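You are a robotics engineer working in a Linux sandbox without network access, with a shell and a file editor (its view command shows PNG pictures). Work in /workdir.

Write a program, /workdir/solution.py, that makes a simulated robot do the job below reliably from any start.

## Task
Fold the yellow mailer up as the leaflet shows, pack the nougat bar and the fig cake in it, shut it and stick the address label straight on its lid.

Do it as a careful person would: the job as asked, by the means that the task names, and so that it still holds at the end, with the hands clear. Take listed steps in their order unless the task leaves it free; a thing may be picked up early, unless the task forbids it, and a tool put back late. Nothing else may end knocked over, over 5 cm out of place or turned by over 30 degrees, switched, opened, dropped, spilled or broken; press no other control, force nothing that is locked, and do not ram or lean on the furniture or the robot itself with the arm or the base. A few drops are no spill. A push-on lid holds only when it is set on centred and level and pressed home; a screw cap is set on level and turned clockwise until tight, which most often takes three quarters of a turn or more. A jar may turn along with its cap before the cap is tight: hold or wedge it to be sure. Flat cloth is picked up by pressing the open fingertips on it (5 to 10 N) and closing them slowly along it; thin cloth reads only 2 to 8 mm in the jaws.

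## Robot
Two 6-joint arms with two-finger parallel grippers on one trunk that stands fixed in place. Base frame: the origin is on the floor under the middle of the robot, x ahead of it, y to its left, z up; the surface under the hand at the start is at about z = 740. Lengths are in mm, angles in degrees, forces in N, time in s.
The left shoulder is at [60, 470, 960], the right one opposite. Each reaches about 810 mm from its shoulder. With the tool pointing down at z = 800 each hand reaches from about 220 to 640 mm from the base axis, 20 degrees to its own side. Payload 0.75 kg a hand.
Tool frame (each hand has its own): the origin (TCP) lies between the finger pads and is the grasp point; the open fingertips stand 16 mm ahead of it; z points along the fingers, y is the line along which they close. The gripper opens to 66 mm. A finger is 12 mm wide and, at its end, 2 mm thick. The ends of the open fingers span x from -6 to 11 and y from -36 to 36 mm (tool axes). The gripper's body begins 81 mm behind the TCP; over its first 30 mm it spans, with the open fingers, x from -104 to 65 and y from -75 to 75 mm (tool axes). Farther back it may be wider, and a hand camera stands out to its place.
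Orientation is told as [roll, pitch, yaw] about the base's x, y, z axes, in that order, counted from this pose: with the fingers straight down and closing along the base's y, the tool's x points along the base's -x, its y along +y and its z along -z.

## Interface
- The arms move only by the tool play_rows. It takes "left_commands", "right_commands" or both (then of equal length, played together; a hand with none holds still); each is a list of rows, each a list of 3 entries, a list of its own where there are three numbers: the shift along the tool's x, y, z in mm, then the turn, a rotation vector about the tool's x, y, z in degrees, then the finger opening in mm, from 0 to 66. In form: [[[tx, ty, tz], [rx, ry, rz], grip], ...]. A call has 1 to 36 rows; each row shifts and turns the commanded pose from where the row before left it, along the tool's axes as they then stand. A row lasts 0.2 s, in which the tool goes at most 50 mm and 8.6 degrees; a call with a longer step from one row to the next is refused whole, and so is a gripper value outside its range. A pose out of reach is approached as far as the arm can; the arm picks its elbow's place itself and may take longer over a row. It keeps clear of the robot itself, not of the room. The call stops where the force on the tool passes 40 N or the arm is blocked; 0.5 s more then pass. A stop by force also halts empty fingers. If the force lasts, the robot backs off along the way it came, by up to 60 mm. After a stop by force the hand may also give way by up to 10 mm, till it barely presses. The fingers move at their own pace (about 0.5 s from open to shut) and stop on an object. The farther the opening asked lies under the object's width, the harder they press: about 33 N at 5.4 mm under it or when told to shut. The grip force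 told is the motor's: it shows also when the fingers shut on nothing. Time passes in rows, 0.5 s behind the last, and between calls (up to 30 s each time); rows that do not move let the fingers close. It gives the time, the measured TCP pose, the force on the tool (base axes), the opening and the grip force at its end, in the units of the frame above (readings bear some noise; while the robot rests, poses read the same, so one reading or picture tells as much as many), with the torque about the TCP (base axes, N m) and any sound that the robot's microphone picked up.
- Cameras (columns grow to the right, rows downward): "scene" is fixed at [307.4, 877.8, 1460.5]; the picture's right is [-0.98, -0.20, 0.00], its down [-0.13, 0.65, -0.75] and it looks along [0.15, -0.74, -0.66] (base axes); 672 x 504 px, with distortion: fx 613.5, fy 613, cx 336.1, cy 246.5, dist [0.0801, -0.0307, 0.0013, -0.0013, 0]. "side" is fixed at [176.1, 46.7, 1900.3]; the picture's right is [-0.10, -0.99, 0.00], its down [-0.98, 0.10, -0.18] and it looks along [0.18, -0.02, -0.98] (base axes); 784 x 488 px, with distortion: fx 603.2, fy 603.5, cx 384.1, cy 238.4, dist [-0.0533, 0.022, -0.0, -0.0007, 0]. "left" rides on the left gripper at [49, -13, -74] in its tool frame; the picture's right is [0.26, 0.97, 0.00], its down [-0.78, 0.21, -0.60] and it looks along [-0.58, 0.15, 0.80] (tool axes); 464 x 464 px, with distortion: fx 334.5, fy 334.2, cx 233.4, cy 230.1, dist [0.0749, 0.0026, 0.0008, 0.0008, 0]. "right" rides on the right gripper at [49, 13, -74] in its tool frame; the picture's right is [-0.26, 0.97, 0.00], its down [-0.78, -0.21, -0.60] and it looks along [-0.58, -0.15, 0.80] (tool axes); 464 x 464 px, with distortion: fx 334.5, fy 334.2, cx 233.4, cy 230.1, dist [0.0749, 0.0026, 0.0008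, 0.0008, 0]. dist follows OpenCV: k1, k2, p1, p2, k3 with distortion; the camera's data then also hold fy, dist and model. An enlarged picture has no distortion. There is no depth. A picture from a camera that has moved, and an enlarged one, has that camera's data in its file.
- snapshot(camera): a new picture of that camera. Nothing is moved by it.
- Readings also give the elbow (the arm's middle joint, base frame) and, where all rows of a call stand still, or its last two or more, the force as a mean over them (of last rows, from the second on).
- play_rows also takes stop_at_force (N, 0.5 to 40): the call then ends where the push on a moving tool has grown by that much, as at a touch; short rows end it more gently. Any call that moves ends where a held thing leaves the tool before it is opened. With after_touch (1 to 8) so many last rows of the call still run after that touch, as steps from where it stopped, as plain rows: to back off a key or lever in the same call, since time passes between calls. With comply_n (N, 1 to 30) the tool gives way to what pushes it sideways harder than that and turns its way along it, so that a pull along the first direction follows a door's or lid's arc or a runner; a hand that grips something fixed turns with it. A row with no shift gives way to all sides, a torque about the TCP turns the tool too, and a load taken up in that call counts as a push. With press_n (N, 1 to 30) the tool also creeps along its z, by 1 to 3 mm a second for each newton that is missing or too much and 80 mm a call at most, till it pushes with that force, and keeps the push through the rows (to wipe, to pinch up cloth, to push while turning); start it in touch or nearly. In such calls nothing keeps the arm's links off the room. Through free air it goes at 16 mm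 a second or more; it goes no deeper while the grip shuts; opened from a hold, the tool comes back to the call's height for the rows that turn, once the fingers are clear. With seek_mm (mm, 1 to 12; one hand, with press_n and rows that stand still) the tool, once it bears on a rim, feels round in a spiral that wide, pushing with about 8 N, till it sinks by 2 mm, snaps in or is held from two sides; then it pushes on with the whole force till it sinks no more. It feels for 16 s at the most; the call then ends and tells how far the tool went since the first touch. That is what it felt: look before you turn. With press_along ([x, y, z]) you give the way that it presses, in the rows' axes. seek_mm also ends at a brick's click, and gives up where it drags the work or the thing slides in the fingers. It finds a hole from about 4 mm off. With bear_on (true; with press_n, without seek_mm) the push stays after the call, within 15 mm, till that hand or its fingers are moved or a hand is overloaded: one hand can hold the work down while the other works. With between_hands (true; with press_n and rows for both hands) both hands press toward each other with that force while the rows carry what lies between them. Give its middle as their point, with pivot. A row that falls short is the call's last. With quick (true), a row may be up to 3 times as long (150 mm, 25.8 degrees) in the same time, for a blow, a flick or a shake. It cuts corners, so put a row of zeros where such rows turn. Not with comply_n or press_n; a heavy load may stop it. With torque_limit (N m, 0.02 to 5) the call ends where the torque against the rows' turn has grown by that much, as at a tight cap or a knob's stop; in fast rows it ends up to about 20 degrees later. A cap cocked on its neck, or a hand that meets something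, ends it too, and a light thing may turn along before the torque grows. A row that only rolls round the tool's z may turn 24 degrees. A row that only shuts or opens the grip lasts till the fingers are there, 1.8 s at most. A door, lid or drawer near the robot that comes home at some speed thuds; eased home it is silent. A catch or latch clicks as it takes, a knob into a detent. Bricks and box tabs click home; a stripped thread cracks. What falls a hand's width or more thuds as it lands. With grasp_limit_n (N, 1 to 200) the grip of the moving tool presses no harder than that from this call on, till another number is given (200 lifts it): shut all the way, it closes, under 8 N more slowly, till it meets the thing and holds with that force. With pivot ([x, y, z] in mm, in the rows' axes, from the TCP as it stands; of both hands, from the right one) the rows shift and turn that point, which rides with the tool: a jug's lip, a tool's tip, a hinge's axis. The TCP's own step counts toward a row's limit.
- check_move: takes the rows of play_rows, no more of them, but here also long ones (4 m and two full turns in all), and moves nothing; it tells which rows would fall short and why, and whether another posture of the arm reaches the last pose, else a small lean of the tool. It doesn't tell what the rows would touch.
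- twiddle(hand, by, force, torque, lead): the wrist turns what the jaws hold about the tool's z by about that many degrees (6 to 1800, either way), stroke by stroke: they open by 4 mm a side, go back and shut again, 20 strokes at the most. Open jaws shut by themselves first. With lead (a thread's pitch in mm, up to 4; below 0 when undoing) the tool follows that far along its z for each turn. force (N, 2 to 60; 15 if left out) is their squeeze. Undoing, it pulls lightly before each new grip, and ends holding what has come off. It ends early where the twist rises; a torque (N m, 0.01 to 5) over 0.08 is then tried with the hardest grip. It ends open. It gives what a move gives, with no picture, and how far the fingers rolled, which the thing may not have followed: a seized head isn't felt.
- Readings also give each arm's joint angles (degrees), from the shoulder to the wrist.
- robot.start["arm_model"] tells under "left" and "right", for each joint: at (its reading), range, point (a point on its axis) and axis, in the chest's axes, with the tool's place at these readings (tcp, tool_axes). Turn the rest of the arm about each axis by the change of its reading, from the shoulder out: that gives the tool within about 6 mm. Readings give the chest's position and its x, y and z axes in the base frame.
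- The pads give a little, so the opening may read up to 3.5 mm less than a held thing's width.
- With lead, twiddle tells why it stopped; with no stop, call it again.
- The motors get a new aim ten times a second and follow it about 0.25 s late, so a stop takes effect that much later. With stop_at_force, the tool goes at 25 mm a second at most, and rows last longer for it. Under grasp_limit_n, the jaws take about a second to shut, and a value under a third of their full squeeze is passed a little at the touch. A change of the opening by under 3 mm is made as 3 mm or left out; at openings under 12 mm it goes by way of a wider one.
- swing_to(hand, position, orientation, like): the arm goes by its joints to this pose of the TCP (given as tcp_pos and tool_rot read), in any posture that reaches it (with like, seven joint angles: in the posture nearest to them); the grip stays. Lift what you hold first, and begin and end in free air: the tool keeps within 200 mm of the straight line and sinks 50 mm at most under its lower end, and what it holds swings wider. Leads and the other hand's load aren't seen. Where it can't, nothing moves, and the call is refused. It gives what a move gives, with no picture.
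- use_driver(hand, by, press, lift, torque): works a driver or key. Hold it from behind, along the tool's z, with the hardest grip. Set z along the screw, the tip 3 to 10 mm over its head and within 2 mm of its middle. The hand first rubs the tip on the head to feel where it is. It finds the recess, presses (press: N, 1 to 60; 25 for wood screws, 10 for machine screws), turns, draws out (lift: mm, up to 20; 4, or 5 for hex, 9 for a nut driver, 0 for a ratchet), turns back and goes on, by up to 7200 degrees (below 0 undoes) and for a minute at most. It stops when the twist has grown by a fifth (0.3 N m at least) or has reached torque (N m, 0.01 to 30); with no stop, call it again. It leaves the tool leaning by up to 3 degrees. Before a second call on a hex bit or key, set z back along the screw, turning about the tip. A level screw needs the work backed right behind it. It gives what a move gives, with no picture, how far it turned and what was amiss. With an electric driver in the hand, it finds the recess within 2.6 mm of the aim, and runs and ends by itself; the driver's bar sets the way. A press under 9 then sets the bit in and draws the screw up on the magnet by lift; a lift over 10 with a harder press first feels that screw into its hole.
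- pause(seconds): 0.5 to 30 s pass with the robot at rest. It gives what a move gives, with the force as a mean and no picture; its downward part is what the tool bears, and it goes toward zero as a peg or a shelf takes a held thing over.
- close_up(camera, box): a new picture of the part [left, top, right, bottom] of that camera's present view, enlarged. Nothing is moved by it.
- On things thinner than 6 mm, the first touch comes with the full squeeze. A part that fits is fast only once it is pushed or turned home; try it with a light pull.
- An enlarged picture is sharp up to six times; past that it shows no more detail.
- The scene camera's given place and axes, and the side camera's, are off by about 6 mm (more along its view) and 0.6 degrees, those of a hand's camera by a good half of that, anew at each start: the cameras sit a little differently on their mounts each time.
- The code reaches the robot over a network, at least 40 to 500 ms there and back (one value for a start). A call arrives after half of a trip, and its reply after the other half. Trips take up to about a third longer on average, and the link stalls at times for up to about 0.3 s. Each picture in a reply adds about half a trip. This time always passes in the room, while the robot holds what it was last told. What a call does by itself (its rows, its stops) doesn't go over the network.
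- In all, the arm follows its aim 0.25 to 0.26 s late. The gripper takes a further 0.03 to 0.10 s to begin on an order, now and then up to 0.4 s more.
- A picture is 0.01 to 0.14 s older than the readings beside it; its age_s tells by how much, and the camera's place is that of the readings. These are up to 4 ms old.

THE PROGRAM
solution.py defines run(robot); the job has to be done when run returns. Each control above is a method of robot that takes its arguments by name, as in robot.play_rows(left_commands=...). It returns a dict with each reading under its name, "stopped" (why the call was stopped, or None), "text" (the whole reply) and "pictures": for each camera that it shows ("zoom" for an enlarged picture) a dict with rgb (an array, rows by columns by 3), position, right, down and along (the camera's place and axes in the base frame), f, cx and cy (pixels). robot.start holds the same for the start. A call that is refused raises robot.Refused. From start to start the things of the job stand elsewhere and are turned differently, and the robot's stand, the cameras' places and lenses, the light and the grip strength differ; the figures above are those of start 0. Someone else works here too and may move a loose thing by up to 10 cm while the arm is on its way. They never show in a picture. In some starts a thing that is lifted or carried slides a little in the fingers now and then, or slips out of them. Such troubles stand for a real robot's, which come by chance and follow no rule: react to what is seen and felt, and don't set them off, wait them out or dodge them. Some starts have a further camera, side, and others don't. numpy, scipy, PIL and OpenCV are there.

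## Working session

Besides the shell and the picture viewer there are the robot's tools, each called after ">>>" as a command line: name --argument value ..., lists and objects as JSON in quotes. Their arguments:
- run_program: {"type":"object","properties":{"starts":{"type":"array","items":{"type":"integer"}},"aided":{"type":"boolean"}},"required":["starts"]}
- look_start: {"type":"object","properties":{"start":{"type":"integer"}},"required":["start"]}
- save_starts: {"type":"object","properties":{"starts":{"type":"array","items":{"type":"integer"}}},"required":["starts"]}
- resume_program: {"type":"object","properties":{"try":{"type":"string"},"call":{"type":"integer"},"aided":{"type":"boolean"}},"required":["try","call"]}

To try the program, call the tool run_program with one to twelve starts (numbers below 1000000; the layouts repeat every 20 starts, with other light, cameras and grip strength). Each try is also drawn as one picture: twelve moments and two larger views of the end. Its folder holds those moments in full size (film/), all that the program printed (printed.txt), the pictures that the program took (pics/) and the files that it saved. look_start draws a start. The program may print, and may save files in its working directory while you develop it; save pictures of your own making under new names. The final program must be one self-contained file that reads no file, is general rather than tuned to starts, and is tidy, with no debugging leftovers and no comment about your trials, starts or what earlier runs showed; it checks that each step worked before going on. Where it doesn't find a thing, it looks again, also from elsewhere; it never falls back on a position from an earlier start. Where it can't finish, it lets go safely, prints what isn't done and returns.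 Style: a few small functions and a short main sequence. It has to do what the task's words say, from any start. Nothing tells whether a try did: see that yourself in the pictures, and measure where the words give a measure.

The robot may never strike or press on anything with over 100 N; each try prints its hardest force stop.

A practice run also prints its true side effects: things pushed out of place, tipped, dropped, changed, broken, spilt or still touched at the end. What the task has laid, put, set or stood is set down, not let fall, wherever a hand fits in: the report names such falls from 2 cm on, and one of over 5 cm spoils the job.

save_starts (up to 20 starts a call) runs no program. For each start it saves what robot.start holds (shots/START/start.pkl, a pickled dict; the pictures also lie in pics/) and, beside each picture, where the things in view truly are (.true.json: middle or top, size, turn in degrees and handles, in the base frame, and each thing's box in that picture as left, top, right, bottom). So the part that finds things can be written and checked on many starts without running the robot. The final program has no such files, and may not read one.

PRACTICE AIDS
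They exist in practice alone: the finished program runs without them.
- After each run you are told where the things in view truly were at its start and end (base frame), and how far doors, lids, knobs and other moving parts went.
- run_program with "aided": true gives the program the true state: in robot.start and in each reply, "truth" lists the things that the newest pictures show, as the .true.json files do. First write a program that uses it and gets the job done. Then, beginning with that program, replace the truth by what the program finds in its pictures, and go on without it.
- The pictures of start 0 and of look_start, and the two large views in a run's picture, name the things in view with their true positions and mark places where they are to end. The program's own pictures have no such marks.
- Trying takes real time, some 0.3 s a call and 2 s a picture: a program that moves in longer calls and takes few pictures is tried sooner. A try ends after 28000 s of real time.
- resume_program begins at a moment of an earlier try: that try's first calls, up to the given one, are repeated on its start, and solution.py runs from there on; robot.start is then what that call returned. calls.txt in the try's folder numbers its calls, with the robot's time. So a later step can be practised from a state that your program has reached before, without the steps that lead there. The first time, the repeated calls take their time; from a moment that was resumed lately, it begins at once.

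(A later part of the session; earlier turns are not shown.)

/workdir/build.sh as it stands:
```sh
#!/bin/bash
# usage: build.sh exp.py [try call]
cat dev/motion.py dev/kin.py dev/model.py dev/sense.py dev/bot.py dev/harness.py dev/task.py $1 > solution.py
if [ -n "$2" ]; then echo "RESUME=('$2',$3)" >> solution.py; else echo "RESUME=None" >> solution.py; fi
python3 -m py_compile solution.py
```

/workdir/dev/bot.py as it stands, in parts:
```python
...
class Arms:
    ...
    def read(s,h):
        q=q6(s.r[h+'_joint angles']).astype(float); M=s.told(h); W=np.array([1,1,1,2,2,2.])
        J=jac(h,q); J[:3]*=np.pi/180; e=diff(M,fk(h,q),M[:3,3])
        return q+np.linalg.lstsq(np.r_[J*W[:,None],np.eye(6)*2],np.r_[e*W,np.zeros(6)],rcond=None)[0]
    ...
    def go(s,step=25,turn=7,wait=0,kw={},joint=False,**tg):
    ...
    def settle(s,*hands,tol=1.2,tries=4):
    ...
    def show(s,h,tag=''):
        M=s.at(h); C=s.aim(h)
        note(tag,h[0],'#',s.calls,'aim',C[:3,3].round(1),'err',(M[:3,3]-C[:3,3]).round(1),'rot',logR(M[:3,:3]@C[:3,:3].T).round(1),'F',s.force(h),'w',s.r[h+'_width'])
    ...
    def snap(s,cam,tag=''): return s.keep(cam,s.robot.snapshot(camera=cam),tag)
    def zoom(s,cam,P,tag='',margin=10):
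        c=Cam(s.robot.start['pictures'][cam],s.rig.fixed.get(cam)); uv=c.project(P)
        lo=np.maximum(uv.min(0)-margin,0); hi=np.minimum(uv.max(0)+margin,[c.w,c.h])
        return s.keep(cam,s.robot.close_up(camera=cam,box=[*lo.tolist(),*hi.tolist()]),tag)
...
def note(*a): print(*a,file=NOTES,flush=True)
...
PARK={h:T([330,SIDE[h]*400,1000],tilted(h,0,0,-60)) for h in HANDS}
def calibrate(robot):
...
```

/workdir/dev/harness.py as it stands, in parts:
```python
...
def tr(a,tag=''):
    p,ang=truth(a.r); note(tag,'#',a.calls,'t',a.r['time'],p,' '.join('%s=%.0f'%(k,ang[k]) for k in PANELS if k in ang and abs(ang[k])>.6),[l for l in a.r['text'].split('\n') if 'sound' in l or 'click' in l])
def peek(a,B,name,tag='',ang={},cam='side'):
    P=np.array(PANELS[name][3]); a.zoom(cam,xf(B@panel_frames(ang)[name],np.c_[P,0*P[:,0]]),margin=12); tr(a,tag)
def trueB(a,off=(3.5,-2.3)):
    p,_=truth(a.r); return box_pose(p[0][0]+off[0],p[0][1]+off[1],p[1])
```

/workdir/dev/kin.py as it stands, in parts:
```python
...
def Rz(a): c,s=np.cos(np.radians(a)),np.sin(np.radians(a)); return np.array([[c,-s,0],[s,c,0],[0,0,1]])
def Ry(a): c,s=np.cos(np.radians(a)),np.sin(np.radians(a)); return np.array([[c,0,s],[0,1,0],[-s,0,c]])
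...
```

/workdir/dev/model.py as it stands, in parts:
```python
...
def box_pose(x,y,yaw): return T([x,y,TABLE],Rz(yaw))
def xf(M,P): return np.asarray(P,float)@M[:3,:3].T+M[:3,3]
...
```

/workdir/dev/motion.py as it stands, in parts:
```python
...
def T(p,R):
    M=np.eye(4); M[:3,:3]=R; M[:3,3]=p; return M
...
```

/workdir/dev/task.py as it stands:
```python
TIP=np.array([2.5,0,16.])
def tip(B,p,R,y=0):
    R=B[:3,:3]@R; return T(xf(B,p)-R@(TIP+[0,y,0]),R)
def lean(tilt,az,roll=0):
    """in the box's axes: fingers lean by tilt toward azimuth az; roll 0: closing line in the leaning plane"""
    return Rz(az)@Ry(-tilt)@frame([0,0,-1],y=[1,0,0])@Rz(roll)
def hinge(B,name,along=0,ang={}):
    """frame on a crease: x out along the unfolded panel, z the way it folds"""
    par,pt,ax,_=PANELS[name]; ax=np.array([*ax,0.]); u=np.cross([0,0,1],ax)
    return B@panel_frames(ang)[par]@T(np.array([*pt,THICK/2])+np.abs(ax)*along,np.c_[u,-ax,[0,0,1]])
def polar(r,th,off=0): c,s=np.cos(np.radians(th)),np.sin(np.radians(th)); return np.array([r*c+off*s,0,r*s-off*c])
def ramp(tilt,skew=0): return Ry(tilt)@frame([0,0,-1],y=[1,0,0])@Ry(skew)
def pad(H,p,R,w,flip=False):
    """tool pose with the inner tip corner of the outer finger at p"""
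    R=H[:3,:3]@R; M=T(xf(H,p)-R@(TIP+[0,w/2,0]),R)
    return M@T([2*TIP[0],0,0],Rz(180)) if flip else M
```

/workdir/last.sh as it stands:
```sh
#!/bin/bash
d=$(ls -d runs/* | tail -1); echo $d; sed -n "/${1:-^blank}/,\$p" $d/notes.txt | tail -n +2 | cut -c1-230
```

>>> resume_program --try "010_start11" --call 56 --aided true

```text
start 11: the program ran to its end; ended at 144 s after 22 calls; force stops 0; side effects: none; picture: runs/011_start11/film.png
truly, at the start (base frame, mm): yellow mailer middle [333.0, -6.0, 741.0], turned -96.0 degrees; nougat bar middle [501.0, 412.0, 748.0], turned 69.0 degrees; yellow mailer inside top [337.0, -7.0, 743.0], turned -96.0 degrees; fig cake middle [291.0, 330.0, 749.0], turned 147.0 degrees; address label middle [477.0, -396.0, 816.0], turned -68.0 degrees; yellow mailer left inner wall middle [353.0, 186.0, 741.0], turned to 0.0 degrees (shut 90.0, open 0.0); yellow mailer left wall top middle [349.0, 154.0, 741.0], turned to 0.0 degrees (shut 90.0, open 0.0); yellow mailer left outer wall middle [346.0, 121.0, 741.0], turned to -0.0 degrees (shut 90.0, open 0.0); yellow mailer left back ear middle [432.0, 105.0, 741.0], turned to 0.0 degrees (shut 90.0, open 0.0); yellow mailer right outer wall middle [319.0, -134.0, 741.0], turned to -0.0 degrees (shut 90.0, open 0.0); yellow mailer right wall top middle [316.0, -166.0, 741.0], turned to 0.0 degrees (shut 90.0, open 0.0); yellow mailer right back ear middle [407.0, -136.0, 741.0], turned to 0.0 degrees (shut 90.0, open 0.0); yellow mailer left front ear middle [258.0, 123.0, 741.0], turned to -0.0 degrees (shut 90.0, open 0.0); yellow mailer right inner wall middle [313.0, -198.0, 741.0], turned to 0.0 degrees (shut 90.0, open 0.0); yellow mailer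 right front ear middle [233.0, -118.0, 741.0], turned to -0.0 degrees (shut 90.0, open 0.0); yellow mailer back wall middle [421.0, -16.0, 741.0], turned to -0.0 degrees (shut 90.0, open 0.0)
truly, at the end (base frame, mm): yellow mailer middle [421.0, 13.0, 741.0], turned -85.0 degrees; nougat bar middle [501.0, 412.0, 748.0], turned 69.0 degrees; yellow mailer inside top [425.0, 14.0, 743.0], turned -85.0 degrees; fig cake middle [291.0, 330.0, 749.0], turned 147.0 degrees; address label middle [477.0, -396.0, 816.0], turned -68.0 degrees; yellow mailer left outer wall middle [409.0, 141.0, 742.0], turned to 0.0 degrees (shut 90.0, open 0.0); yellow mailer front wall middle [333.0, 5.0, 742.0], turned to 0.1 degrees (shut 90.0, open 0.0); yellow mailer left back ear middle [497.0, 142.0, 742.0], turned to 0.0 degrees (shut 90.0, open 0.0); yellow mailer left wall top middle [406.0, 174.0, 742.0], turned to 0.0 degrees (shut 90.0, open 0.0); yellow mailer back wall middle [509.0, 22.0, 741.0], turned to -0.0 degrees (shut 90.0, open 0.0); yellow mailer right front ear middle [345.0, -115.0, 742.0], turned to 0.0 degrees (shut 90.0, open 0.0); yellow mailer left front ear middle [323.0, 126.0, 742.0], turned to 0.0 degrees (shut 90.0, open 0.0); yellow mailer right outer wall middle [433.0, -114.0, 742.0], turned to 0.0 degrees (shut 90.0, open 0.0); yellow mailer left inner wall middle [403.0, 206.0, 742.0], turned to -0.0 degrees (shut 90.0, open 0.0); yellow mailer right wall top middle [436.0, -147.0, 742.0], turned to 0.0 degrees (shut 90.0, open 0.0); yellow mailer right inner wall middle [439.0, -179.0, 742.0], turned to -0.0 degrees (shut 90.0, open 0.0)
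truly, parts that move: yellow mailer left inner wall turns from 90 (shut) to 0 (open) degrees: 0 at the start, 0 to 0 on the way, -0 at the end; yellow mailer left wall top turns from 90 (shut) to 0 (open) degrees: 0 at the start, 0 to 0 on the way, 0 at the end; yellow mailer left outer wall turns from 90 (shut) to 0 (open) degrees: -0 at the start, -0 to -0 on the way, 0 at the end; yellow mailer left back ear turns from 90 (shut) to 0 (open) degrees: 0 at the start, 0 to 0 on the way, 0 at the end; yellow mailer right outer wall turns from 90 (shut) to 0 (open) degrees: -0 at the start, -0 to -0 on the way, 0 at the end; yellow mailer right wall top turns from 90 (shut) to 0 (open) degrees: 0 at the start, 0 to 0 on the way, 0 at the end; yellow mailer right back ear turns from 90 (shut) to 0 (open) degrees: 0 at the start, 0 to 0 on the way, 0 at the end; yellow mailer left front ear turns from 90 (shut) to 0 (open) degrees: -0 at the start, -0 to -0 on the way, 0 at the end
```

```bash
cd /workdir && ./last.sh '^down # 56'
```

```text
runs/011_start11
 r # 57 aim [312.2 -34.9 757.8] err [1.2 0.1 2.9] rot [-0.3 -0.4  0.2] F [-3.5 -8.2 12.1] w 29.9
 l # 58 aim [428.6  81.2 750.8] err [ 5.3 -0.9  5.8] rot [-0.5 -0.5  0.7] F [11.4 -6.5 -1.5] w 0.0
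 r # 58 aim [312.2 -34.9 757.8] err [1.  0.4 2.9] rot [-0.3 -0.5  0.3] F [-3.8 -8.1 11. ] w 29.9
push # 59 t 109.2 ([418.0, 14.0, 741.0], -87.0, 0)  []
 r # 60 aim [317.  -41.3 760.2] err [1.1 1.8 0.5] rot [-0.  -0.2  0.1] F [ 2.8 11.3 -6. ] w 30.3
pre # 60 t 110.6 ([421.0, 14.0, 742.0], -85.0, 0)  []
 r # 61 aim [318.8 -41.2 771.6] err [ 1.2 -2.9 -1.3] rot [-0.9  0.  -0.1] F [ 0.   1.6 -6.3] w 29.9
(3, 6, 10) # 61 t 112.0 ([421.0, 13.0, 741.0], -85.0, 0)  []
 r # 62 aim [324.4 -41.  784.4] err [1.9 0.3 1.8] rot [-0.4 -0.2 -0.1] F [-0.1 -0.1 -5.8] w 29.9
(15, 20, 25) # 62 t 113.9 ([421.0, 13.0, 742.0], -85.0, 0)  []
 r # 63 aim [339.8 -40.1 800.5] err [2.5 0.9 1.2] rot [-0.4 -0.2 -0.2] F [-0.2 -1.5 -5.7] w 29.9
(30, 40, 50) # 63 t 116.2 ([421.0, 13.0, 741.0], -85.0, 0)  []
rel # 64 t 117.7 ([421.0, 13.0, 741.0], -85.0, 0)  []
 # 66 t 117.7 ([421.0, 13.0, 741.0], -85.0, 0)  []
under # 67 t 120.9 ([421.0, 13.0, 741.0], -85.0, 0)  []
60 # 68 t 123.5 ([421.0, 13.0, 741.0], -85.0, 0)  []
75 # 69 t 124.8 ([421.0, 13.0, 741.0], -85.0, 0)  []
 r # 69 aim [358.9 -39.1 805.3] err [1.4 0.4 1.3] rot [-0.1 -0.2 -0.1] F [-5.4 -9.9  1.8] w 29.9
rel # 70 t 126.8 ([421.0, 13.0, 741.0], -85.0, 0)  []
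90 # 71 t 129.1 ([421.0, 13.0, 741.0], -85.0, 0)  []
 r # 71 aim [370.5 -38.5 807.2] err [ 1.6 -0.6  1.4] rot [-0.3 -0.1 -0. ] F [ -5.9 -10.2   1.6] w 29.9
rel # 72 t 131.1 ([421.0, 13.0, 741.0], -85.0, 0)  []
105 # 73 t 133.4 ([421.0, 13.0, 741.0], -85.0, 0)  []
 r # 73 aim [382.2 -37.9 806.1] err [ 0.5 -0.2  0.1] rot [-0.4 -0.2 -0.2] F [ -6.4 -10.    2.3] w 29.9
rel # 74 t 135.4 ([421.0, 13.0, 741.0], -85.0, 0)  []
120 # 75 t 137.7 ([421.0, 13.0, 741.0], -85.0, 0)  []
 r # 75 aim [393.1 -37.4 801.9] err [ 2.  -0.2  0.3] rot [-0.3 -0.2 -0.3] F [ -6.2 -10.4   2.1] w 29.9
rel # 76 t 139.7 ([421.0, 13.0, 741.0], -85.0, 0)  []
135 # 77 t 142.0 ([421.0, 13.0, 741.0], -85.0, 0)  []
 r # 77 aim [402.7 -36.9 795. ] err [1.9 0.1 0.7] rot [-0.1  0.1 -0.3] F [ -7.  -10.2   2.5] w 29.9
rel # 78 t 144.1 ([421.0, 13.0, 741.0], -85.0, 0)  []
```

```bash
cd /workdir && ls runs/011_start11/pics runs/011_start11/film; grep -c . runs/011_start11/calls.txt
```

```text
runs/011_start11/film:
00_67s.png
01_75s.png
02_83s.png
03_89s.png
04_94s.png
05_100s.png
06_108s.png
07_114s.png
08_121s.png
09_129s.png
10_138s.png
11_144s.png

runs/011_start11/pics:
078_zoom.json
078_zoom.png
085_zoom.json
085_zoom.png
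086_zoom.json
086_zoom.png
78
```

View /workdir/runs/011_start11/film.png

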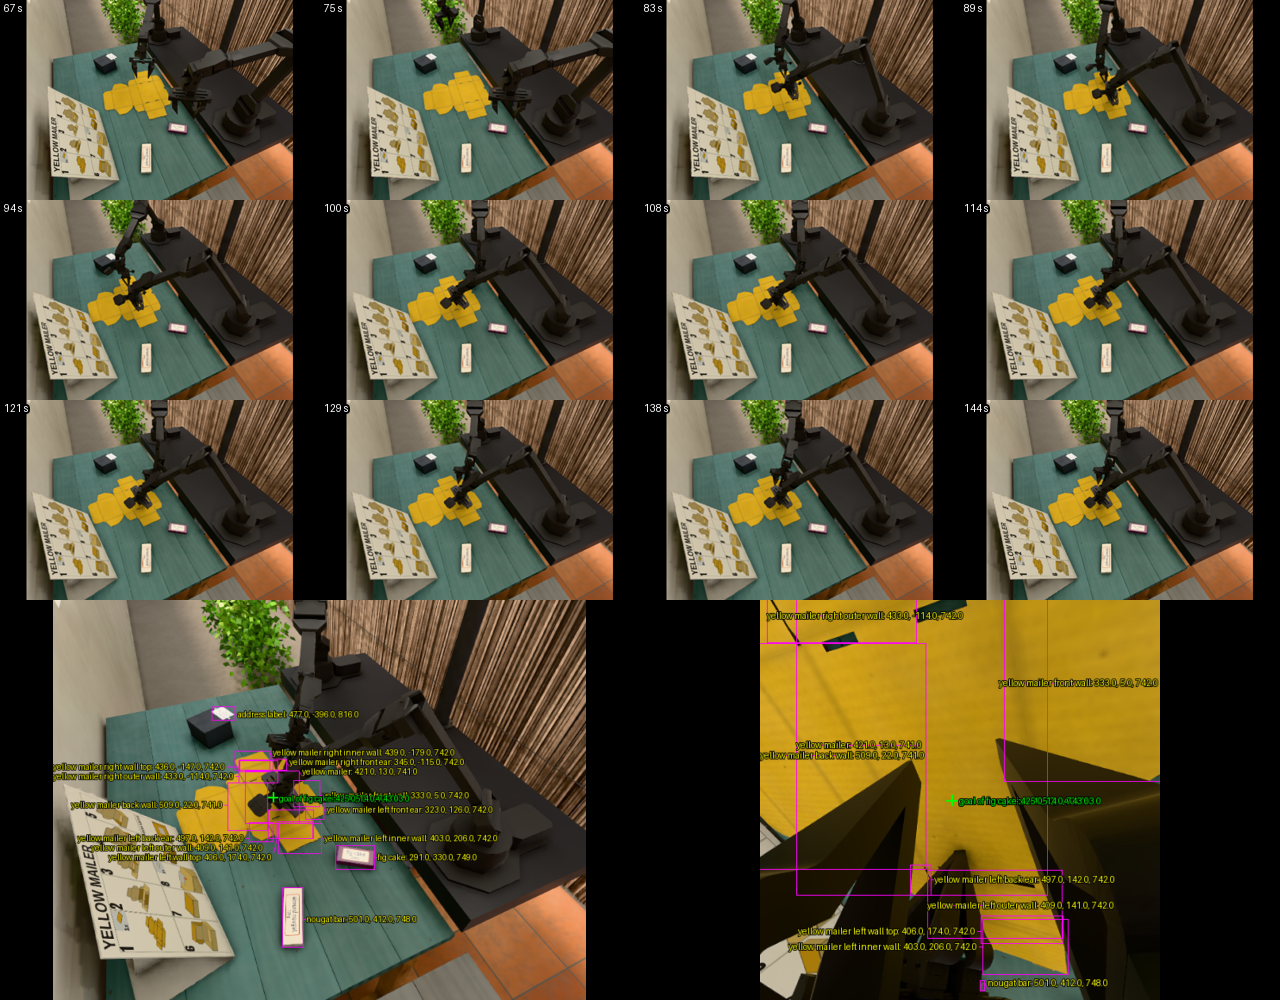

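```bash
cd /workdir && sed -i 's/^TIP=np.array(\[2.5,0,16.\])/TIP=np.array([2.5,0,14.5])/' dev/task.py && cat >> dev/task.py <<'E'
def up(M,dz): return T([0,0,dz],np.eye(3))@M
def at(H,p,R,flip=False):
    R=H[:3,:3]@R@Rz(180*flip); return T(xf(H,p)-R@TIP,R)
def pry(a,h,H,width,skew=0,flip=False,gap=5,press=5,to=50,span=66):
    """one finger presses by the crease, the other closes on the flap's edge; the hand turns with the flap"""
    low=5.5*abs(np.sin(np.radians(skew)))
    def pose(th,dz): return up(at(H@T([0,0,0],Ry(-th)),[width+gap-span/2,0,low],ramp(2.4,skew),flip),dz)
    a.go(joint=True,step=40,**{h:(pose(0,45),span)}); note(a.q[h])
    a.go(**{h:pose(0,10)}); a.settle(h)
    a.go(step=6,**{h:pose(-1,-press)}); a.show(h); tr(a,'down')
    a.go(step=6,**{h:[(pose(-.5,-press),span-4),(pose(0,-press),span-8),(pose(.5,-press),span-gap-7),(pose(1,-press),span-gap-7)]}); a.show(h); tr(a,'closed'); note(a.r[h+'_gripper_force'])
    for ths in ((2,4,7,10),(15,20,25,30),(35,40,45,to)):
        a.go(step=6,**{h:[pose(t,-press) for t in ths]}); a.show(h); tr(a,ths); note(a.r[h+'_gripper_force'],a.q[h])
    a.go(step=6,**{h:[(pose(to,2),span),(pose(to,2),span)]}); tr(a,'open')
    a.go(step=10,**{h:[pose(to,50),pose(0,80)]}); tr(a,'away')
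E
cat > exp/e6.py <<'E'
def main(robot):
    rig,a=calibrate(robot); B=box_pose(*rig.blank); a.snap('side')
    Rl=lean(20,0,180); Rr=lean(20,180,0)
    two=lambda B,z:dict(left=(tip(B,[-85,0,z],Rl),0),right=(tip(B,[85,0,z],Rr),0))
    a.go(joint=True,step=40,**two(B,50))
    a.go(**two(B,10)); a.settle('left','right')
    a.go(step=6,**two(B,-2)); a.show('left'); a.show('right'); tr(a,'down')
    B=box_pose(385,0,-87); a.go(step=4,turn=1,**two(B,-2)); a.show('left'); a.show('right'); tr(a,'slow')
    a.go(**two(B,50)); a.go(joint=True,step=40,left=PARK['left']); B=trueB(a); peek(a,B,'front')
    H=hinge(B,'front',60)
    pry(a,'right',H,59.5,skew=-15)
    peek(a,B,'front'); a.zoom('scene',xf(B,[[-160,-130,0],[160,100,100],[-160,100,100],[160,-130,0]])); peek(a,B,'front')
E
./build.sh exp/e6.py 007_start11 38
```

```text
(no output)
```

>>> resume_program --try "007_start11" --call 38 --aided true

```text
start 11: the program ran to its end; ended at 119 s after 27 calls; force stops 0; side effects: none; picture: runs/012_start11/film.png
truly, at the start (base frame, mm): yellow mailer middle [333.0, -6.0, 741.0], turned -96.0 degrees; nougat bar middle [501.0, 412.0, 748.0], turned 69.0 degrees; yellow mailer inside top [337.0, -7.0, 743.0], turned -96.0 degrees; fig cake middle [291.0, 330.0, 749.0], turned 147.0 degrees; address label middle [477.0, -396.0, 816.0], turned -68.0 degrees; yellow mailer left inner wall middle [353.0, 186.0, 741.0], turned to 0.0 degrees (shut 90.0, open 0.0); yellow mailer left wall top middle [349.0, 154.0, 741.0], turned to 0.0 degrees (shut 90.0, open 0.0); yellow mailer left outer wall middle [346.0, 121.0, 741.0], turned to -0.0 degrees (shut 90.0, open 0.0); yellow mailer left back ear middle [432.0, 105.0, 741.0], turned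 to 0.0 degrees (shut 90.0, open 0.0); yellow mailer right outer wall middle [319.0, -134.0, 741.0], turned to -0.0 degrees (shut 90.0, open 0.0); yellow mailer right wall top middle [316.0, -166.0, 741.0], turned to 0.0 degrees (shut 90.0, open 0.0); yellow mailer right back ear middle [407.0, -136.0, 741.0], turned to 0.0 degrees (shut 90.0, open 0.0); yellow mailer left front ear middle [258.0, 123.0, 741.0], turned to -0.0 degrees (shut 90.0, open 0.0); yellow mailer right inner wall middle [313.0, -198.0, 741.0], turned to 0.0 degrees (shut 90.0, open 0.0); yellow mailer right front ear middle [233.0, -118.0, 741.0], turned to -0.0 degrees (shut 90.0, open 0.0); yellow mailer back wall middle [421.0, -16.0, 741.0], turned to -0.0 degrees (shut 90.0, open 0.0)
truly, at the end (base frame, mm): yellow mailer middle [381.0, 3.0, 742.0], turned -89.0 degrees; nougat bar middle [501.0, 412.0, 748.0], turned 69.0 degrees; yellow mailer inside top [385.0, 3.0, 743.0], turned -89.0 degrees; fig cake middle [291.0, 330.0, 749.0], turned 147.0 degrees; address label middle [477.0, -396.0, 816.0], turned -68.0 degrees; yellow mailer right front ear middle [296.0, -119.0, 742.0], turned to 0.0 degrees (shut 90.0, open 0.0); yellow mailer front wall middle [293.0, 2.0, 742.0], turned to 0.0 degrees (shut 90.0, open 0.0); yellow mailer right outer wall middle [383.0, -125.0, 742.0], turned to 0.0 degrees (shut 90.0, open 0.0); yellow mailer right wall top middle [384.0, -158.0, 742.0], turned to -0.0 degrees (shut 90.0, open 0.0); yellow mailer right inner wall middle [384.0, -190.0, 742.0], turned to -0.0 degrees (shut 90.0, open 0.0); yellow mailer left front ear middle [293.0, 123.0, 742.0], turned to 0.0 degrees (shut 90.0, open 0.0); yellow mailer right back ear middle [470.0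, -117.0, 742.0], turned to 0.0 degrees (shut 90.0, open 0.0); yellow mailer back wall middle [470.0, 4.0, 742.0], turned to -0.0 degrees (shut 90.0, open 0.0); yellow mailer left outer wall middle [380.0, 131.0, 742.0], turned to 0.0 degrees (shut 90.0, open 0.0); yellow mailer left wall top middle [379.0, 164.0, 742.0], turned to 0.0 degrees (shut 90.0, open 0.0); yellow mailer left back ear middle [467.0, 125.0, 742.0], turned to 0.0 degrees (shut 90.0, open 0.0)
truly, parts that move: yellow mailer left inner wall turns from 90 (shut) to 0 (open) degrees: 0 at the start, 0 to 0 on the way, -0 at the end; yellow mailer left wall top turns from 90 (shut) to 0 (open) degrees: 0 at the start, 0 to 0 on the way, 0 at the end; yellow mailer left outer wall turns from 90 (shut) to 0 (open) degrees: -0 at the start, -0 to -0 on the way, 0 at the end; yellow mailer left back ear turns from 90 (shut) to 0 (open) degrees: 0 at the start, 0 to 0 on the way, 0 at the end; yellow mailer right outer wall turns from 90 (shut) to 0 (open) degrees: -0 at the start, -0 to -0 on the way, 0 at the end; yellow mailer right wall top turns from 90 (shut) to 0 (open) degrees: 0 at the start, 0 to 0 on the way, -0 at the end; yellow mailer right back ear turns from 90 (shut) to 0 (open) degrees: 0 at the start, 0 to 0 on the way, 0 at the end; yellow mailer left front ear turns from 90 (shut) to 0 (open) degrees: -0 at the start, -0 to -0 on the way, 0 at the end
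```

```bash
cd /workdir && ./last.sh
```

```text
runs/012_start11
 l # 45 aim [348.7  80.8 751.6] err [ 1.1 -1.2  4.9] rot [-0.3 -0.4 -0. ] F [-8.7 12.6 14. ] w 0.0
 r # 45 aim [329.8 -98.1 751.6] err [0.  0.5 5.4] rot [ 0.3 -0.1  0. ] F [-5.6 -8.7 14. ] w 0.0
down # 45 t 89.3 ([333.0, -6.0, 741.0], -96.0, 0)  []
 l # 46 aim [382.8  90.  751.6] err [ 1.8 -3.8  5.1] rot [-0.5 -0.5 -0.3] F [-9.1  6.6  9.7] w 0.0
 r # 46 aim [392.2 -89.7 751.6] err [-1.1  3.1  5.6] rot [ 0.2 -0.   0.7] F [-11.2  -9.1   9.3] w 0.0
slow # 46 t 93.2 ([378.0, 0.0, 741.0], -89.0, 0)  []
 # 49 t 98.9 ([378.0, 0.0, 742.0], -89.0, 0)  []
[ 56.8  28.1 103.5  12.8  36.7 -42.1]
 r # 56 aim [291.2 -65.2 751.9] err [ 3.  -1.3  6.6] rot [-0.2 -0.1  0.4] F [-0.9 -9.5 23.3] w 66.0
down # 56 t 108.3 ([378.0, 0.0, 742.0], -89.0, 0)  []
 r # 57 aim [291.8 -65.2 753. ] err [2.5 3.5 5.3] rot [ 0.2 -0.4  0.1] F [ -9.7 -10.1  11.4] w 53.7
closed # 57 t 109.8 ([381.0, 4.0, 741.0], -90.0, 0)  []
0.4
 r # 58 aim [294.7 -65.2 757.8] err [2.7 3.6 4.9] rot [ 0.4 -0.5  0.1] F [-7.7 -6.   6.1] w 53.4
(2, 4, 7, 10) # 58 t 111.3 ([381.0, 4.0, 742.0], -90.0, 0)  []
0.0 [ 52.8  37.   98.1  25.6  41.5 -54.2]
 r # 59 aim [303.8 -65.  766.4] err [2.7 3.6 4.4] rot [ 0.6 -0.3  0.2] F [-6.9 -6.9  8.1] w 53.0
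(15, 20, 25, 30) # 59 t 112.7 ([381.0, 4.0, 742.0], -90.0, 0)  []
0.0 [ 46.   45.3  83.8  35.6  65.5 -59.3]
 r # 60 aim [315.2 -64.8 771.3] err [2.3 2.9 4. ] rot [ 0.7 -0.2 -0.2] F [-9.6 -8.2  7.1] w 53.4
(35, 40, 45, 50) # 60 t 114.2 ([381.0, 4.0, 742.0], -89.0, 0)  []
0.1 [ 41.1  57.7  66.   43.1  88.7 -56.5]
open # 61 t 115.5 ([382.0, 3.0, 742.0], -89.0, 0)  []
away # 62 t 118.7 ([381.0, 3.0, 742.0], -89.0, 0)  []
 # 63 t 118.7 ([381.0, 3.0, 742.0], -89.0, 0)  []
 # 65 t 118.7 ([381.0, 3.0, 742.0], -89.0, 0)  []
```

```bash
cd /workdir && python3 - <<'E'
s=open('dev/task.py').read()
s=s[:s.index('def pry(')]
s+='''def pry(a,h,H,width,skew=0,flip=False,gap=5,press=5,to=50,span=66):
    """one finger presses by the crease, the other closes on the flap's edge; the hand turns with the flap"""
    low=5.5*abs(np.sin(np.radians(skew)))
    def pose(th,dz): return up(at(H@T([0,0,0],Ry(-th)),[width+gap-span/2,0,low],ramp(2.4,skew),flip),dz)
    a.go(joint=True,step=40,**{h:(pose(0,45),span)}); note(a.q[h])
    a.go(**{h:pose(0,10)}); a.settle(h)
    a.go(step=6,**{h:pose(-1,-press)}); a.show(h); tr(a,'down'); a.snap(h)
    w=span-gap
    for th in np.arange(-.5,4,.7):
        w-=3.2; a.go(wait=1,**{h:(pose(th,-press),w)}); a.show(h,th); tr(a,th); note(a.r[h+'_gripper_force'],w)
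        if a.r[h+'_gripper_force']>4: break
    a.snap(h)
    for ths in ((th+1,th+3,7,10),(15,20,25,30),(35,40,45,to)):
        a.go(step=6,**{h:[pose(t,-press) for t in ths]}); a.show(h); tr(a,ths); note(a.r[h+'_gripper_force'],a.q[h])
    a.snap(h)
    a.go(step=6,**{h:[(pose(to,2),span),(pose(to,2),span)]}); tr(a,'open')
    a.go(step=10,**{h:[pose(to,50),pose(0,80)]}); tr(a,'away')
'''
open('dev/task.py','w').write(s)
E
./build.sh exp/e6.py 012_start11 55; sed -n '48,57p' runs/012_start11/calls.txt
```

```text
48 98.9 s play_rows
49 99.0 s close_up
50 102.3 s play_rows
51 103.5 s play_rows
52 104.4 s play_rows
53 105.2 s play_rows
54 106.0 s play_rows
55 106.9 s play_rows
56 108.3 s play_rows
57 109.8 s play_rows
```

>>> resume_program --try "012_start11" --call 55 --aided true

```text
start 11: the program ran to its end; ended at 124 s after 15 calls; force stops 0; side effects: none; picture: runs/013_start11/film.png
truly, at the start (base frame, mm): yellow mailer middle [333.0, -6.0, 741.0], turned -96.0 degrees; nougat bar middle [501.0, 412.0, 748.0], turned 69.0 degrees; yellow mailer inside top [337.0, -7.0, 743.0], turned -96.0 degrees; fig cake middle [291.0, 330.0, 749.0], turned 147.0 degrees; address label middle [477.0, -396.0, 816.0], turned -68.0 degrees; yellow mailer left inner wall middle [353.0, 186.0, 741.0], turned to 0.0 degrees (shut 90.0, open 0.0); yellow mailer left wall top middle [349.0, 154.0, 741.0], turned to 0.0 degrees (shut 90.0, open 0.0); yellow mailer left outer wall middle [346.0, 121.0, 741.0], turned to -0.0 degrees (shut 90.0, open 0.0); yellow mailer left back ear middle [432.0, 105.0, 741.0], turned to 0.0 degrees (shut 90.0, open 0.0); yellow mailer right outer wall middle [319.0, -134.0, 741.0], turned to -0.0 degrees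 (shut 90.0, open 0.0); yellow mailer right wall top middle [316.0, -166.0, 741.0], turned to 0.0 degrees (shut 90.0, open 0.0); yellow mailer right back ear middle [407.0, -136.0, 741.0], turned to 0.0 degrees (shut 90.0, open 0.0); yellow mailer left front ear middle [258.0, 123.0, 741.0], turned to -0.0 degrees (shut 90.0, open 0.0); yellow mailer right inner wall middle [313.0, -198.0, 741.0], turned to 0.0 degrees (shut 90.0, open 0.0); yellow mailer right front ear middle [233.0, -118.0, 741.0], turned to -0.0 degrees (shut 90.0, open 0.0); yellow mailer back wall middle [421.0, -16.0, 741.0], turned to -0.0 degrees (shut 90.0, open 0.0)
truly, at the end (base frame, mm): yellow mailer middle [381.0, 3.0, 742.0], turned -90.0 degrees; nougat bar middle [501.0, 412.0, 748.0], turned 69.0 degrees; yellow mailer inside top [385.0, 3.0, 743.0], turned -90.0 degrees; fig cake middle [291.0, 330.0, 749.0], turned 147.0 degrees; address label middle [477.0, -396.0, 816.0], turned -68.0 degrees; yellow mailer right front ear middle [295.0, -119.0, 743.0], turned to 0.0 degrees (shut 90.0, open 0.0); yellow mailer front wall middle [293.0, 2.0, 743.0], turned to 2.2 degrees (shut 90.0, open 0.0); yellow mailer right outer wall middle [383.0, -125.0, 742.0], turned to 0.0 degrees (shut 90.0, open 0.0); yellow mailer right wall top middle [383.0, -158.0, 742.0], turned to -0.0 degrees (shut 90.0, open 0.0); yellow mailer right inner wall middle [383.0, -190.0, 742.0], turned to 0.0 degrees (shut 90.0, open 0.0); yellow mailer left front ear middle [293.0, 123.0, 743.0], turned to 0.0 degrees (shut 90.0, open 0.0); yellow mailer right back ear middle [470.0, -117.0, 742.0], turned to 0.0 degrees (shut 90.0, open 0.0); yellow mailer back wall middle [470.0, 4.0, 742.0], turned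 to -0.1 degrees (shut 90.0, open 0.0); yellow mailer left outer wall middle [380.0, 131.0, 742.0], turned to 0.0 degrees (shut 90.0, open 0.0); yellow mailer left wall top middle [380.0, 164.0, 742.0], turned to 0.0 degrees (shut 90.0, open 0.0); yellow mailer left back ear middle [468.0, 125.0, 742.0], turned to 0.0 degrees (shut 90.0, open 0.0)
truly, parts that move: yellow mailer left inner wall turns from 90 (shut) to 0 (open) degrees: 0 at the start, 0 to 0 on the way, -0 at the end; yellow mailer left wall top turns from 90 (shut) to 0 (open) degrees: 0 at the start, 0 to 0 on the way, 0 at the end; yellow mailer left outer wall turns from 90 (shut) to 0 (open) degrees: -0 at the start, -0 to -0 on the way, 0 at the end; yellow mailer left back ear turns from 90 (shut) to 0 (open) degrees: 0 at the start, 0 to 0 on the way, 0 at the end; yellow mailer right outer wall turns from 90 (shut) to 0 (open) degrees: -0 at the start, -0 to -0 on the way, 0 at the end; yellow mailer right wall top turns from 90 (shut) to 0 (open) degrees: 0 at the start, 0 to 0 on the way, -0 at the end; yellow mailer right back ear turns from 90 (shut) to 0 (open) degrees: 0 at the start, 0 to 0 on the way, 0 at the end; yellow mailer left front ear turns from 90 (shut) to 0 (open) degrees: -0 at the start, -0 to -0 on the way, 0 at the end
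```

```bash
cd /workdir && ./last.sh ' # 49'; ls runs/013_start11/pics
```

```text
runs/013_start11
[ 56.8  28.1 103.5  12.8  36.7 -42.1]
 r # 56 aim [291.2 -65.2 751.9] err [ 3.4 -1.3  6.6] rot [-0.2  0.   0.3] F [-1.4 -7.5 24.2] w 66.0
down # 56 t 111.0 ([378.0, 0.0, 742.0], -89.0, 0)  []
-0.5 r # 58 aim [291.3 -65.2 752.2] err [-0.5 -0.8  6.1] rot [-0.1 -0.1  0.9] F [ -9.5 -14.9  17.7] w 58.8
-0.5 # 58 t 112.3 ([378.0, 0.0, 742.0], -89.0, 0)  []
2.4 57.8
0.19999999999999996 r # 59 aim [291.5 -65.2 752.6] err [2.  3.4 5.5] rot [ 0.2 -0.3  0.3] F [-8.1 -9.5  9.8] w 54.7
0.19999999999999996 # 59 t 113.3 ([381.0, 4.0, 742.0], -90.0, 0)  []
0.2 54.599999999999994
0.8999999999999999 r # 60 aim [291.7 -65.2 753. ] err [2.3 3.8 5.6] rot [ 0.2 -0.5  0.2] F [-8.1 -9.2 10.5] w 54.1
0.8999999999999999 # 60 t 114.4 ([381.0, 4.0, 741.0], -90.0, 0)  []
6.6 51.39999999999999
 r # 62 aim [294.7 -65.2 757.8] err [2.7 3.9 5.6] rot [ 0.5 -0.4  0.1] F [-8.1 -8.2  9.4] w 54.1
(np.float64(1.9), np.float64(3.9), 7, 10) # 62 t 116.0 ([381.0, 4.0, 741.0], -90.0, 0) front=10 []
6.6 [ 52.8  37.   98.1  25.6  41.5 -54.2]
 r # 63 aim [303.8 -65.  766.4] err [2.4 3.7 4.1] rot [ 0.6 -0.5  0. ] F [-8.1 -6.4  6.6] w 51.7
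(15, 20, 25, 30) # 63 t 117.4 ([381.0, 4.0, 742.0], -90.0, 0) front=2 []
0.1 [ 46.   45.3  83.8  35.6  65.5 -59.3]
 r # 64 aim [315.2 -64.8 771.3] err [2.1 2.4 3.3] rot [ 0.2 -0.2 -0.1] F [-9.8 -8.   5.4] w 51.3
(35, 40, 45, 50) # 64 t 118.9 ([381.0, 3.0, 742.0], -90.0, 0) front=2 []
0.0 [ 41.1  57.7  66.   43.1  88.7 -56.5]
open # 66 t 120.4 ([381.0, 3.0, 742.0], -90.0, 0) front=2 []
away # 67 t 123.7 ([381.0, 3.0, 742.0], -90.0, 0) front=2 []
 # 68 t 123.7 ([381.0, 3.0, 742.0], -90.0, 0) front=2 []
 # 70 t 123.7 ([381.0, 3.0, 742.0], -90.0, 0) front=2 []
076_right.json
076_right.png
080_right.json
080_right.png
085_right.json
085_right.png
089_zoom.json
089_zoom.png
090_zoom.json
090_zoom.png
091_zoom.json
091_zoom.png
```

```bash
cd /workdir && python3 - <<'E'
s=open('dev/task.py').read()
i=s.index("    for ths in ((th+1"); j=s.index("    a.snap(h)\n    a.go(step=6,**{h:[(pose(to,2)")
s=s[:i]+'''    w-=3.2
    for ths in ((th+1,th+3,7,10),(15,20),(25,30),(35,40),(45,to)):
        a.go(step=6,**{h:[(pose(t,-press),w) for t in ths]}); a.show(h); tr(a,ths); note(a.r[h+'_gripper_force'],w)
        if a.r[h+'_gripper_force']<10: w-=3.2
'''+s[j:]
open('dev/task.py','w').write(s)
E
cat >> exp/e6.py <<'E'
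    B=trueB(a); H=hinge(B,'front',50); W=30; R=ramp(0,-15)
    P=lambda r,th,off=0:(pad(H,polar(r,th,off),R,W),W)
    Rl=lean(22,20,180)
    a.go(joint=True,step=40,left=(tip(B,[-60,30,40],Rl),0),right=(up(P(70,20)[0],60),W)); note(a.q)
    a.go(left=tip(B,[-60,30,-4],Rl),right=P(70,18)); a.show('right'); tr(a,'behind')
    a.go(step=6,right=[P(r,t) for r,t in((56,20),(54,30),(50,45),(47,60))]); tr(a,60)
    for th in (75,90,105,120,135):
        a.go(step=6,right=[P(45,t,1.4) for t in (th-15,th)]); tr(a,th); a.show('right')
        a.go(step=6,right=[P(45,t,1.4) for t in (th-20,th-40)]); tr(a,'rel')
    a.r=a.robot.pause(seconds=20); tr(a,'later')
E
./build.sh exp/e6.py 013_start11 61
```

```text
(no output)
```

>>> resume_program --try "013_start11" --call 61 --aided true

```text
start 11: the program ran to its end; ended at 179 s after 25 calls; force stops 0; side effects: sweets box is still touched; picture: runs/014_start11/film.png
truly, at the start (base frame, mm): yellow mailer middle [333.0, -6.0, 741.0], turned -96.0 degrees; nougat bar middle [501.0, 412.0, 748.0], turned 69.0 degrees; yellow mailer inside top [337.0, -7.0, 743.0], turned -96.0 degrees; fig cake middle [291.0, 330.0, 749.0], turned 147.0 degrees; address label middle [477.0, -396.0, 816.0], turned -68.0 degrees; yellow mailer left inner wall middle [353.0, 186.0, 741.0], turned to 0.0 degrees (shut 90.0, open 0.0); yellow mailer left wall top middle [349.0, 154.0, 741.0], turned to 0.0 degrees (shut 90.0, open 0.0); yellow mailer left outer wall middle [346.0, 121.0, 741.0], turned to -0.0 degrees (shut 90.0, open 0.0); yellow mailer left back ear middle [432.0, 105.0, 741.0], turned to 0.0 degrees (shut 90.0, open 0.0); yellow mailer right outer wall middle [319.0, -134.0, 741.0], turned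 to -0.0 degrees (shut 90.0, open 0.0); yellow mailer right wall top middle [316.0, -166.0, 741.0], turned to 0.0 degrees (shut 90.0, open 0.0); yellow mailer right back ear middle [407.0, -136.0, 741.0], turned to 0.0 degrees (shut 90.0, open 0.0); yellow mailer left front ear middle [258.0, 123.0, 741.0], turned to -0.0 degrees (shut 90.0, open 0.0); yellow mailer right inner wall middle [313.0, -198.0, 741.0], turned to 0.0 degrees (shut 90.0, open 0.0); yellow mailer right front ear middle [233.0, -118.0, 741.0], turned to -0.0 degrees (shut 90.0, open 0.0); yellow mailer back wall middle [421.0, -16.0, 741.0], turned to -0.0 degrees (shut 90.0, open 0.0)
truly, at the end (base frame, mm): yellow mailer middle [391.0, -5.0, 741.0], turned -89.0 degrees; nougat bar middle [501.0, 412.0, 748.0], turned 69.0 degrees; yellow mailer inside top [395.0, -5.0, 743.0], turned -89.0 degrees; fig cake middle [291.0, 330.0, 749.0], turned 147.0 degrees; address label middle [477.0, -396.0, 816.0], turned -68.0 degrees; yellow mailer left outer wall middle [388.0, 123.0, 742.0], turned to 0.5 degrees (shut 90.0, open 0.0); yellow mailer left back ear middle [476.0, 118.0, 742.0], turned to 0.9 degrees (shut 90.0, open 0.0); yellow mailer front wall middle [303.0, -6.0, 742.0], turned to 0.2 degrees (shut 90.0, open 0.0); yellow mailer back wall middle [479.0, -3.0, 742.0], turned to 0.0 degrees (shut 90.0, open 0.0); yellow mailer left wall top middle [388.0, 156.0, 742.0], turned to 0.4 degrees (shut 90.0, open 0.0); yellow mailer right front ear middle [306.0, -127.0, 742.0], turned to 0.3 degrees (shut 90.0, open 0.0); yellow mailer right outer wall middle [393.0, -133.0, 742.0], turned to 0.2 degrees (shut 90.0, open 0.0); yellow mailer left front ear middle [301.0, 115.0, 742.0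], turned to 1.0 degrees (shut 90.0, open 0.0); yellow mailer left inner wall middle [387.0, 189.0, 743.0], turned to 0.2 degrees (shut 90.0, open 0.0); yellow mailer right wall top middle [394.0, -165.0, 742.0], turned to 0.0 degrees (shut 90.0, open 0.0); yellow mailer left lid wing middle [565.0, 107.0, 742.0], turned to 1.3 degrees (shut 90.0, open 0.0)
truly, parts that move: yellow mailer left inner wall turns from 90 (shut) to 0 (open) degrees: 0 at the start, 0 to 0.2 on the way, 0.2 at the end; yellow mailer left wall top turns from 90 (shut) to 0 (open) degrees: 0 at the start, 0 to 0.4 on the way, 0.4 at the end; yellow mailer left outer wall turns from 90 (shut) to 0 (open) degrees: -0 at the start, -0 to 0.6 on the way, 0.5 at the end; yellow mailer left back ear turns from 90 (shut) to 0 (open) degrees: 0 at the start, 0 to 0.9 on the way, 0.9 at the end; yellow mailer right outer wall turns from 90 (shut) to 0 (open) degrees: -0 at the start, -0.1 to 0.3 on the way, 0.2 at the end; yellow mailer right wall top turns from 90 (shut) to 0 (open) degrees: 0 at the start, 0 to 0 on the way, 0 at the end; yellow mailer right back ear turns from 90 (shut) to 0 (open) degrees: 0 at the start, 0 to 0 on the way, 0 at the end; yellow mailer left front ear turns from 90 (shut) to 0 (open) degrees: -0 at the start, -0 to 1 on the way, 1 at the end
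```

```bash
cd /workdir && ./last.sh '^6.6 51'
```

```text
runs/014_start11
 r # 62 aim [294.7 -65.2 757.8] err [1.4 4.6 5.8] rot [ 0.5 -0.6  0.7] F [-7.1 -5.8  8.1] w 50.3
(np.float64(1.9), np.float64(3.9), 7, 10) # 62 t 118.8 ([382.0, 4.0, 741.0], -90.0, 0) front=10 []
8.2 48.19999999999999
 r # 63 aim [298.9 -65.1 762.5] err [1.6 3.3 3.9] rot [0.4 0.2 0.3] F [-4.3 -4.6  6.1] w 44.9
(15, 20) # 63 t 120.3 ([384.0, 4.0, 742.0], -90.0, 0)  []
0.0 44.999999999999986
 r # 64 aim [303.8 -65.  766.4] err [2.  2.  2.3] rot [ 0.2 -0.4  0.3] F [-7.1 -6.9  3.9] w 41.8
(25, 30) # 64 t 121.3 ([383.0, 3.0, 742.0], -90.0, 0)  []
0.0 41.79999999999998
 r # 65 aim [309.3 -64.9 769.3] err [2.1 0.9 0.1] rot [ 0.1  0.2 -0.5] F [-10.2  -7.7   4.2] w 38.8
(35, 40) # 65 t 122.5 ([383.0, 3.0, 742.0], -89.0, 0)  []
0.0 38.59999999999998
 r # 66 aim [315.2 -64.8 771.3] err [ 1.9  0.4 -0.8] rot [-0.2  0.  -0.1] F [-11.2  -9.3   4.1] w 35.7
(45, 50) # 66 t 123.5 ([383.0, 3.0, 742.0], -89.0, 0)  []
0.1 35.39999999999998
open # 68 t 125.0 ([387.0, 4.0, 741.0], -89.0, 0)  []
away # 69 t 128.2 ([386.0, 1.0, 742.0], -89.0, 0) bearL=1 fearL=1 []
 # 70 t 128.2 ([386.0, 1.0, 742.0], -89.0, 0) bearL=1 fearL=1 []
 # 72 t 128.2 ([386.0, 1.0, 742.0], -89.0, 0) bearL=1 fearL=1 []
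{'left': array([46.6, 38.1, 88.9, 11. , 34.9, 61.2]), 'right': array([ 57.9,  24.9, 100.1,  13.6,  44.5, -40.2])}
 r # 74 aim [279.8 -54.6 777.7] err [ 1.4  0.7 -1.9] rot [-0.2 -0.1  0.4] F [2.  1.9 4.1] w 29.9
behind # 74 t 135.4 ([389.0, -2.0, 742.0], -89.0, 0) bearL=1 fearL=1 wingL=1 []
60 # 75 t 138.2 ([390.0, -3.0, 741.0], -89.0, 0) bearL=1 fearL=1 wingL=1 []
75 # 76 t 139.5 ([390.0, -3.0, 741.0], -89.0, 0) bearL=1 fearL=1 wingL=1 []
 r # 76 aim [333.4 -53.6 799.2] err [ 1.9  0.2 -0.8] rot [-0.4 -0.   0.5] F [-6.2 -7.7  2.1] w 29.9
rel # 77 t 141.3 ([390.0, -3.0, 741.0], -89.0, 0) bearL=1 fearL=1 wingL=1 []
90 # 78 t 143.6 ([390.0, -4.0, 741.0], -89.0, 0) bearL=1 fearL=1 wingL=1 []
 r # 78 aim [345.  -53.4 801.1] err [ 2.6  0.4 -0.1] rot [-0.2 -0.2  0.1] F [-7.3 -8.5  2.1] w 29.9
rel # 79 t 145.5 ([390.0, -4.0, 741.0], -89.0, 0) bearL=1 fearL=1 wingL=1 []
105 # 80 t 147.8 ([390.0, -4.0, 741.0], -89.0, 0) bearL=1 fearL=1 wingL=1 []
 r # 80 aim [356.7 -53.2 799.9] err [ 1.5  0.2 -0.6] rot [-0.2  0.1 -0. ] F [-7.7 -8.4  0.9] w 29.9
rel # 81 t 149.6 ([390.0, -4.0, 741.0], -89.0, 0) bearL=1 fearL=1 wingL=1 []
120 # 82 t 151.9 ([390.0, -4.0, 741.0], -89.0, 0) bearL=1 fearL=1 []
 r # 82 aim [367.7 -53.  795.7] err [ 1.1  0.3 -0.3] rot [-0.5 -0.  -0.1] F [-8.4 -8.2  1.2] w 29.9
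rel # 83 t 153.7 ([390.0, -4.0, 741.0], -89.0, 0) bearL=1 fearL=1 wingL=1 []
135 # 84 t 156.0 ([391.0, -4.0, 741.0], -89.0, 0) bearL=1 fearL=1 []
 r # 84 aim [377.2 -52.9 788.9] err [ 1.6 -0.7 -0.5] rot [-0.4  0.1  0.3] F [-9.2 -9.5  1.1] w 29.9
rel # 85 t 157.8 ([391.0, -4.0, 741.0], -89.0, 0) bearL=1 fearL=1 wingL=1 []
later # 85 t 178.5 ([391.0, -5.0, 741.0], -89.0, 0) bearL=1 fearL=1 wingL=1 []
```

```bash
cd /workdir
ls runs/013_start11/pics runs/014_start11/pics; python3 - <<'E'
import cv2,numpy as np
ims=[cv2.imread('/workdir/runs/013_start11/pics/%s_right.png'%n) for n in ('076','080','085')]
cv2.imwrite('/workdir/tmp/a.png',np.hstack(ims))
E
```

```text
runs/013_start11/pics:
076_right.json
076_right.png
080_right.json
080_right.png
085_right.json
085_right.png
089_zoom.json
089_zoom.png
090_zoom.json
090_zoom.png
091_zoom.json
091_zoom.png

runs/014_start11/pics:
082_right.json
082_right.png
089_right.json
089_right.png
093_zoom.json
093_zoom.png
094_zoom.json
094_zoom.png
095_zoom.json
095_zoom.png
```

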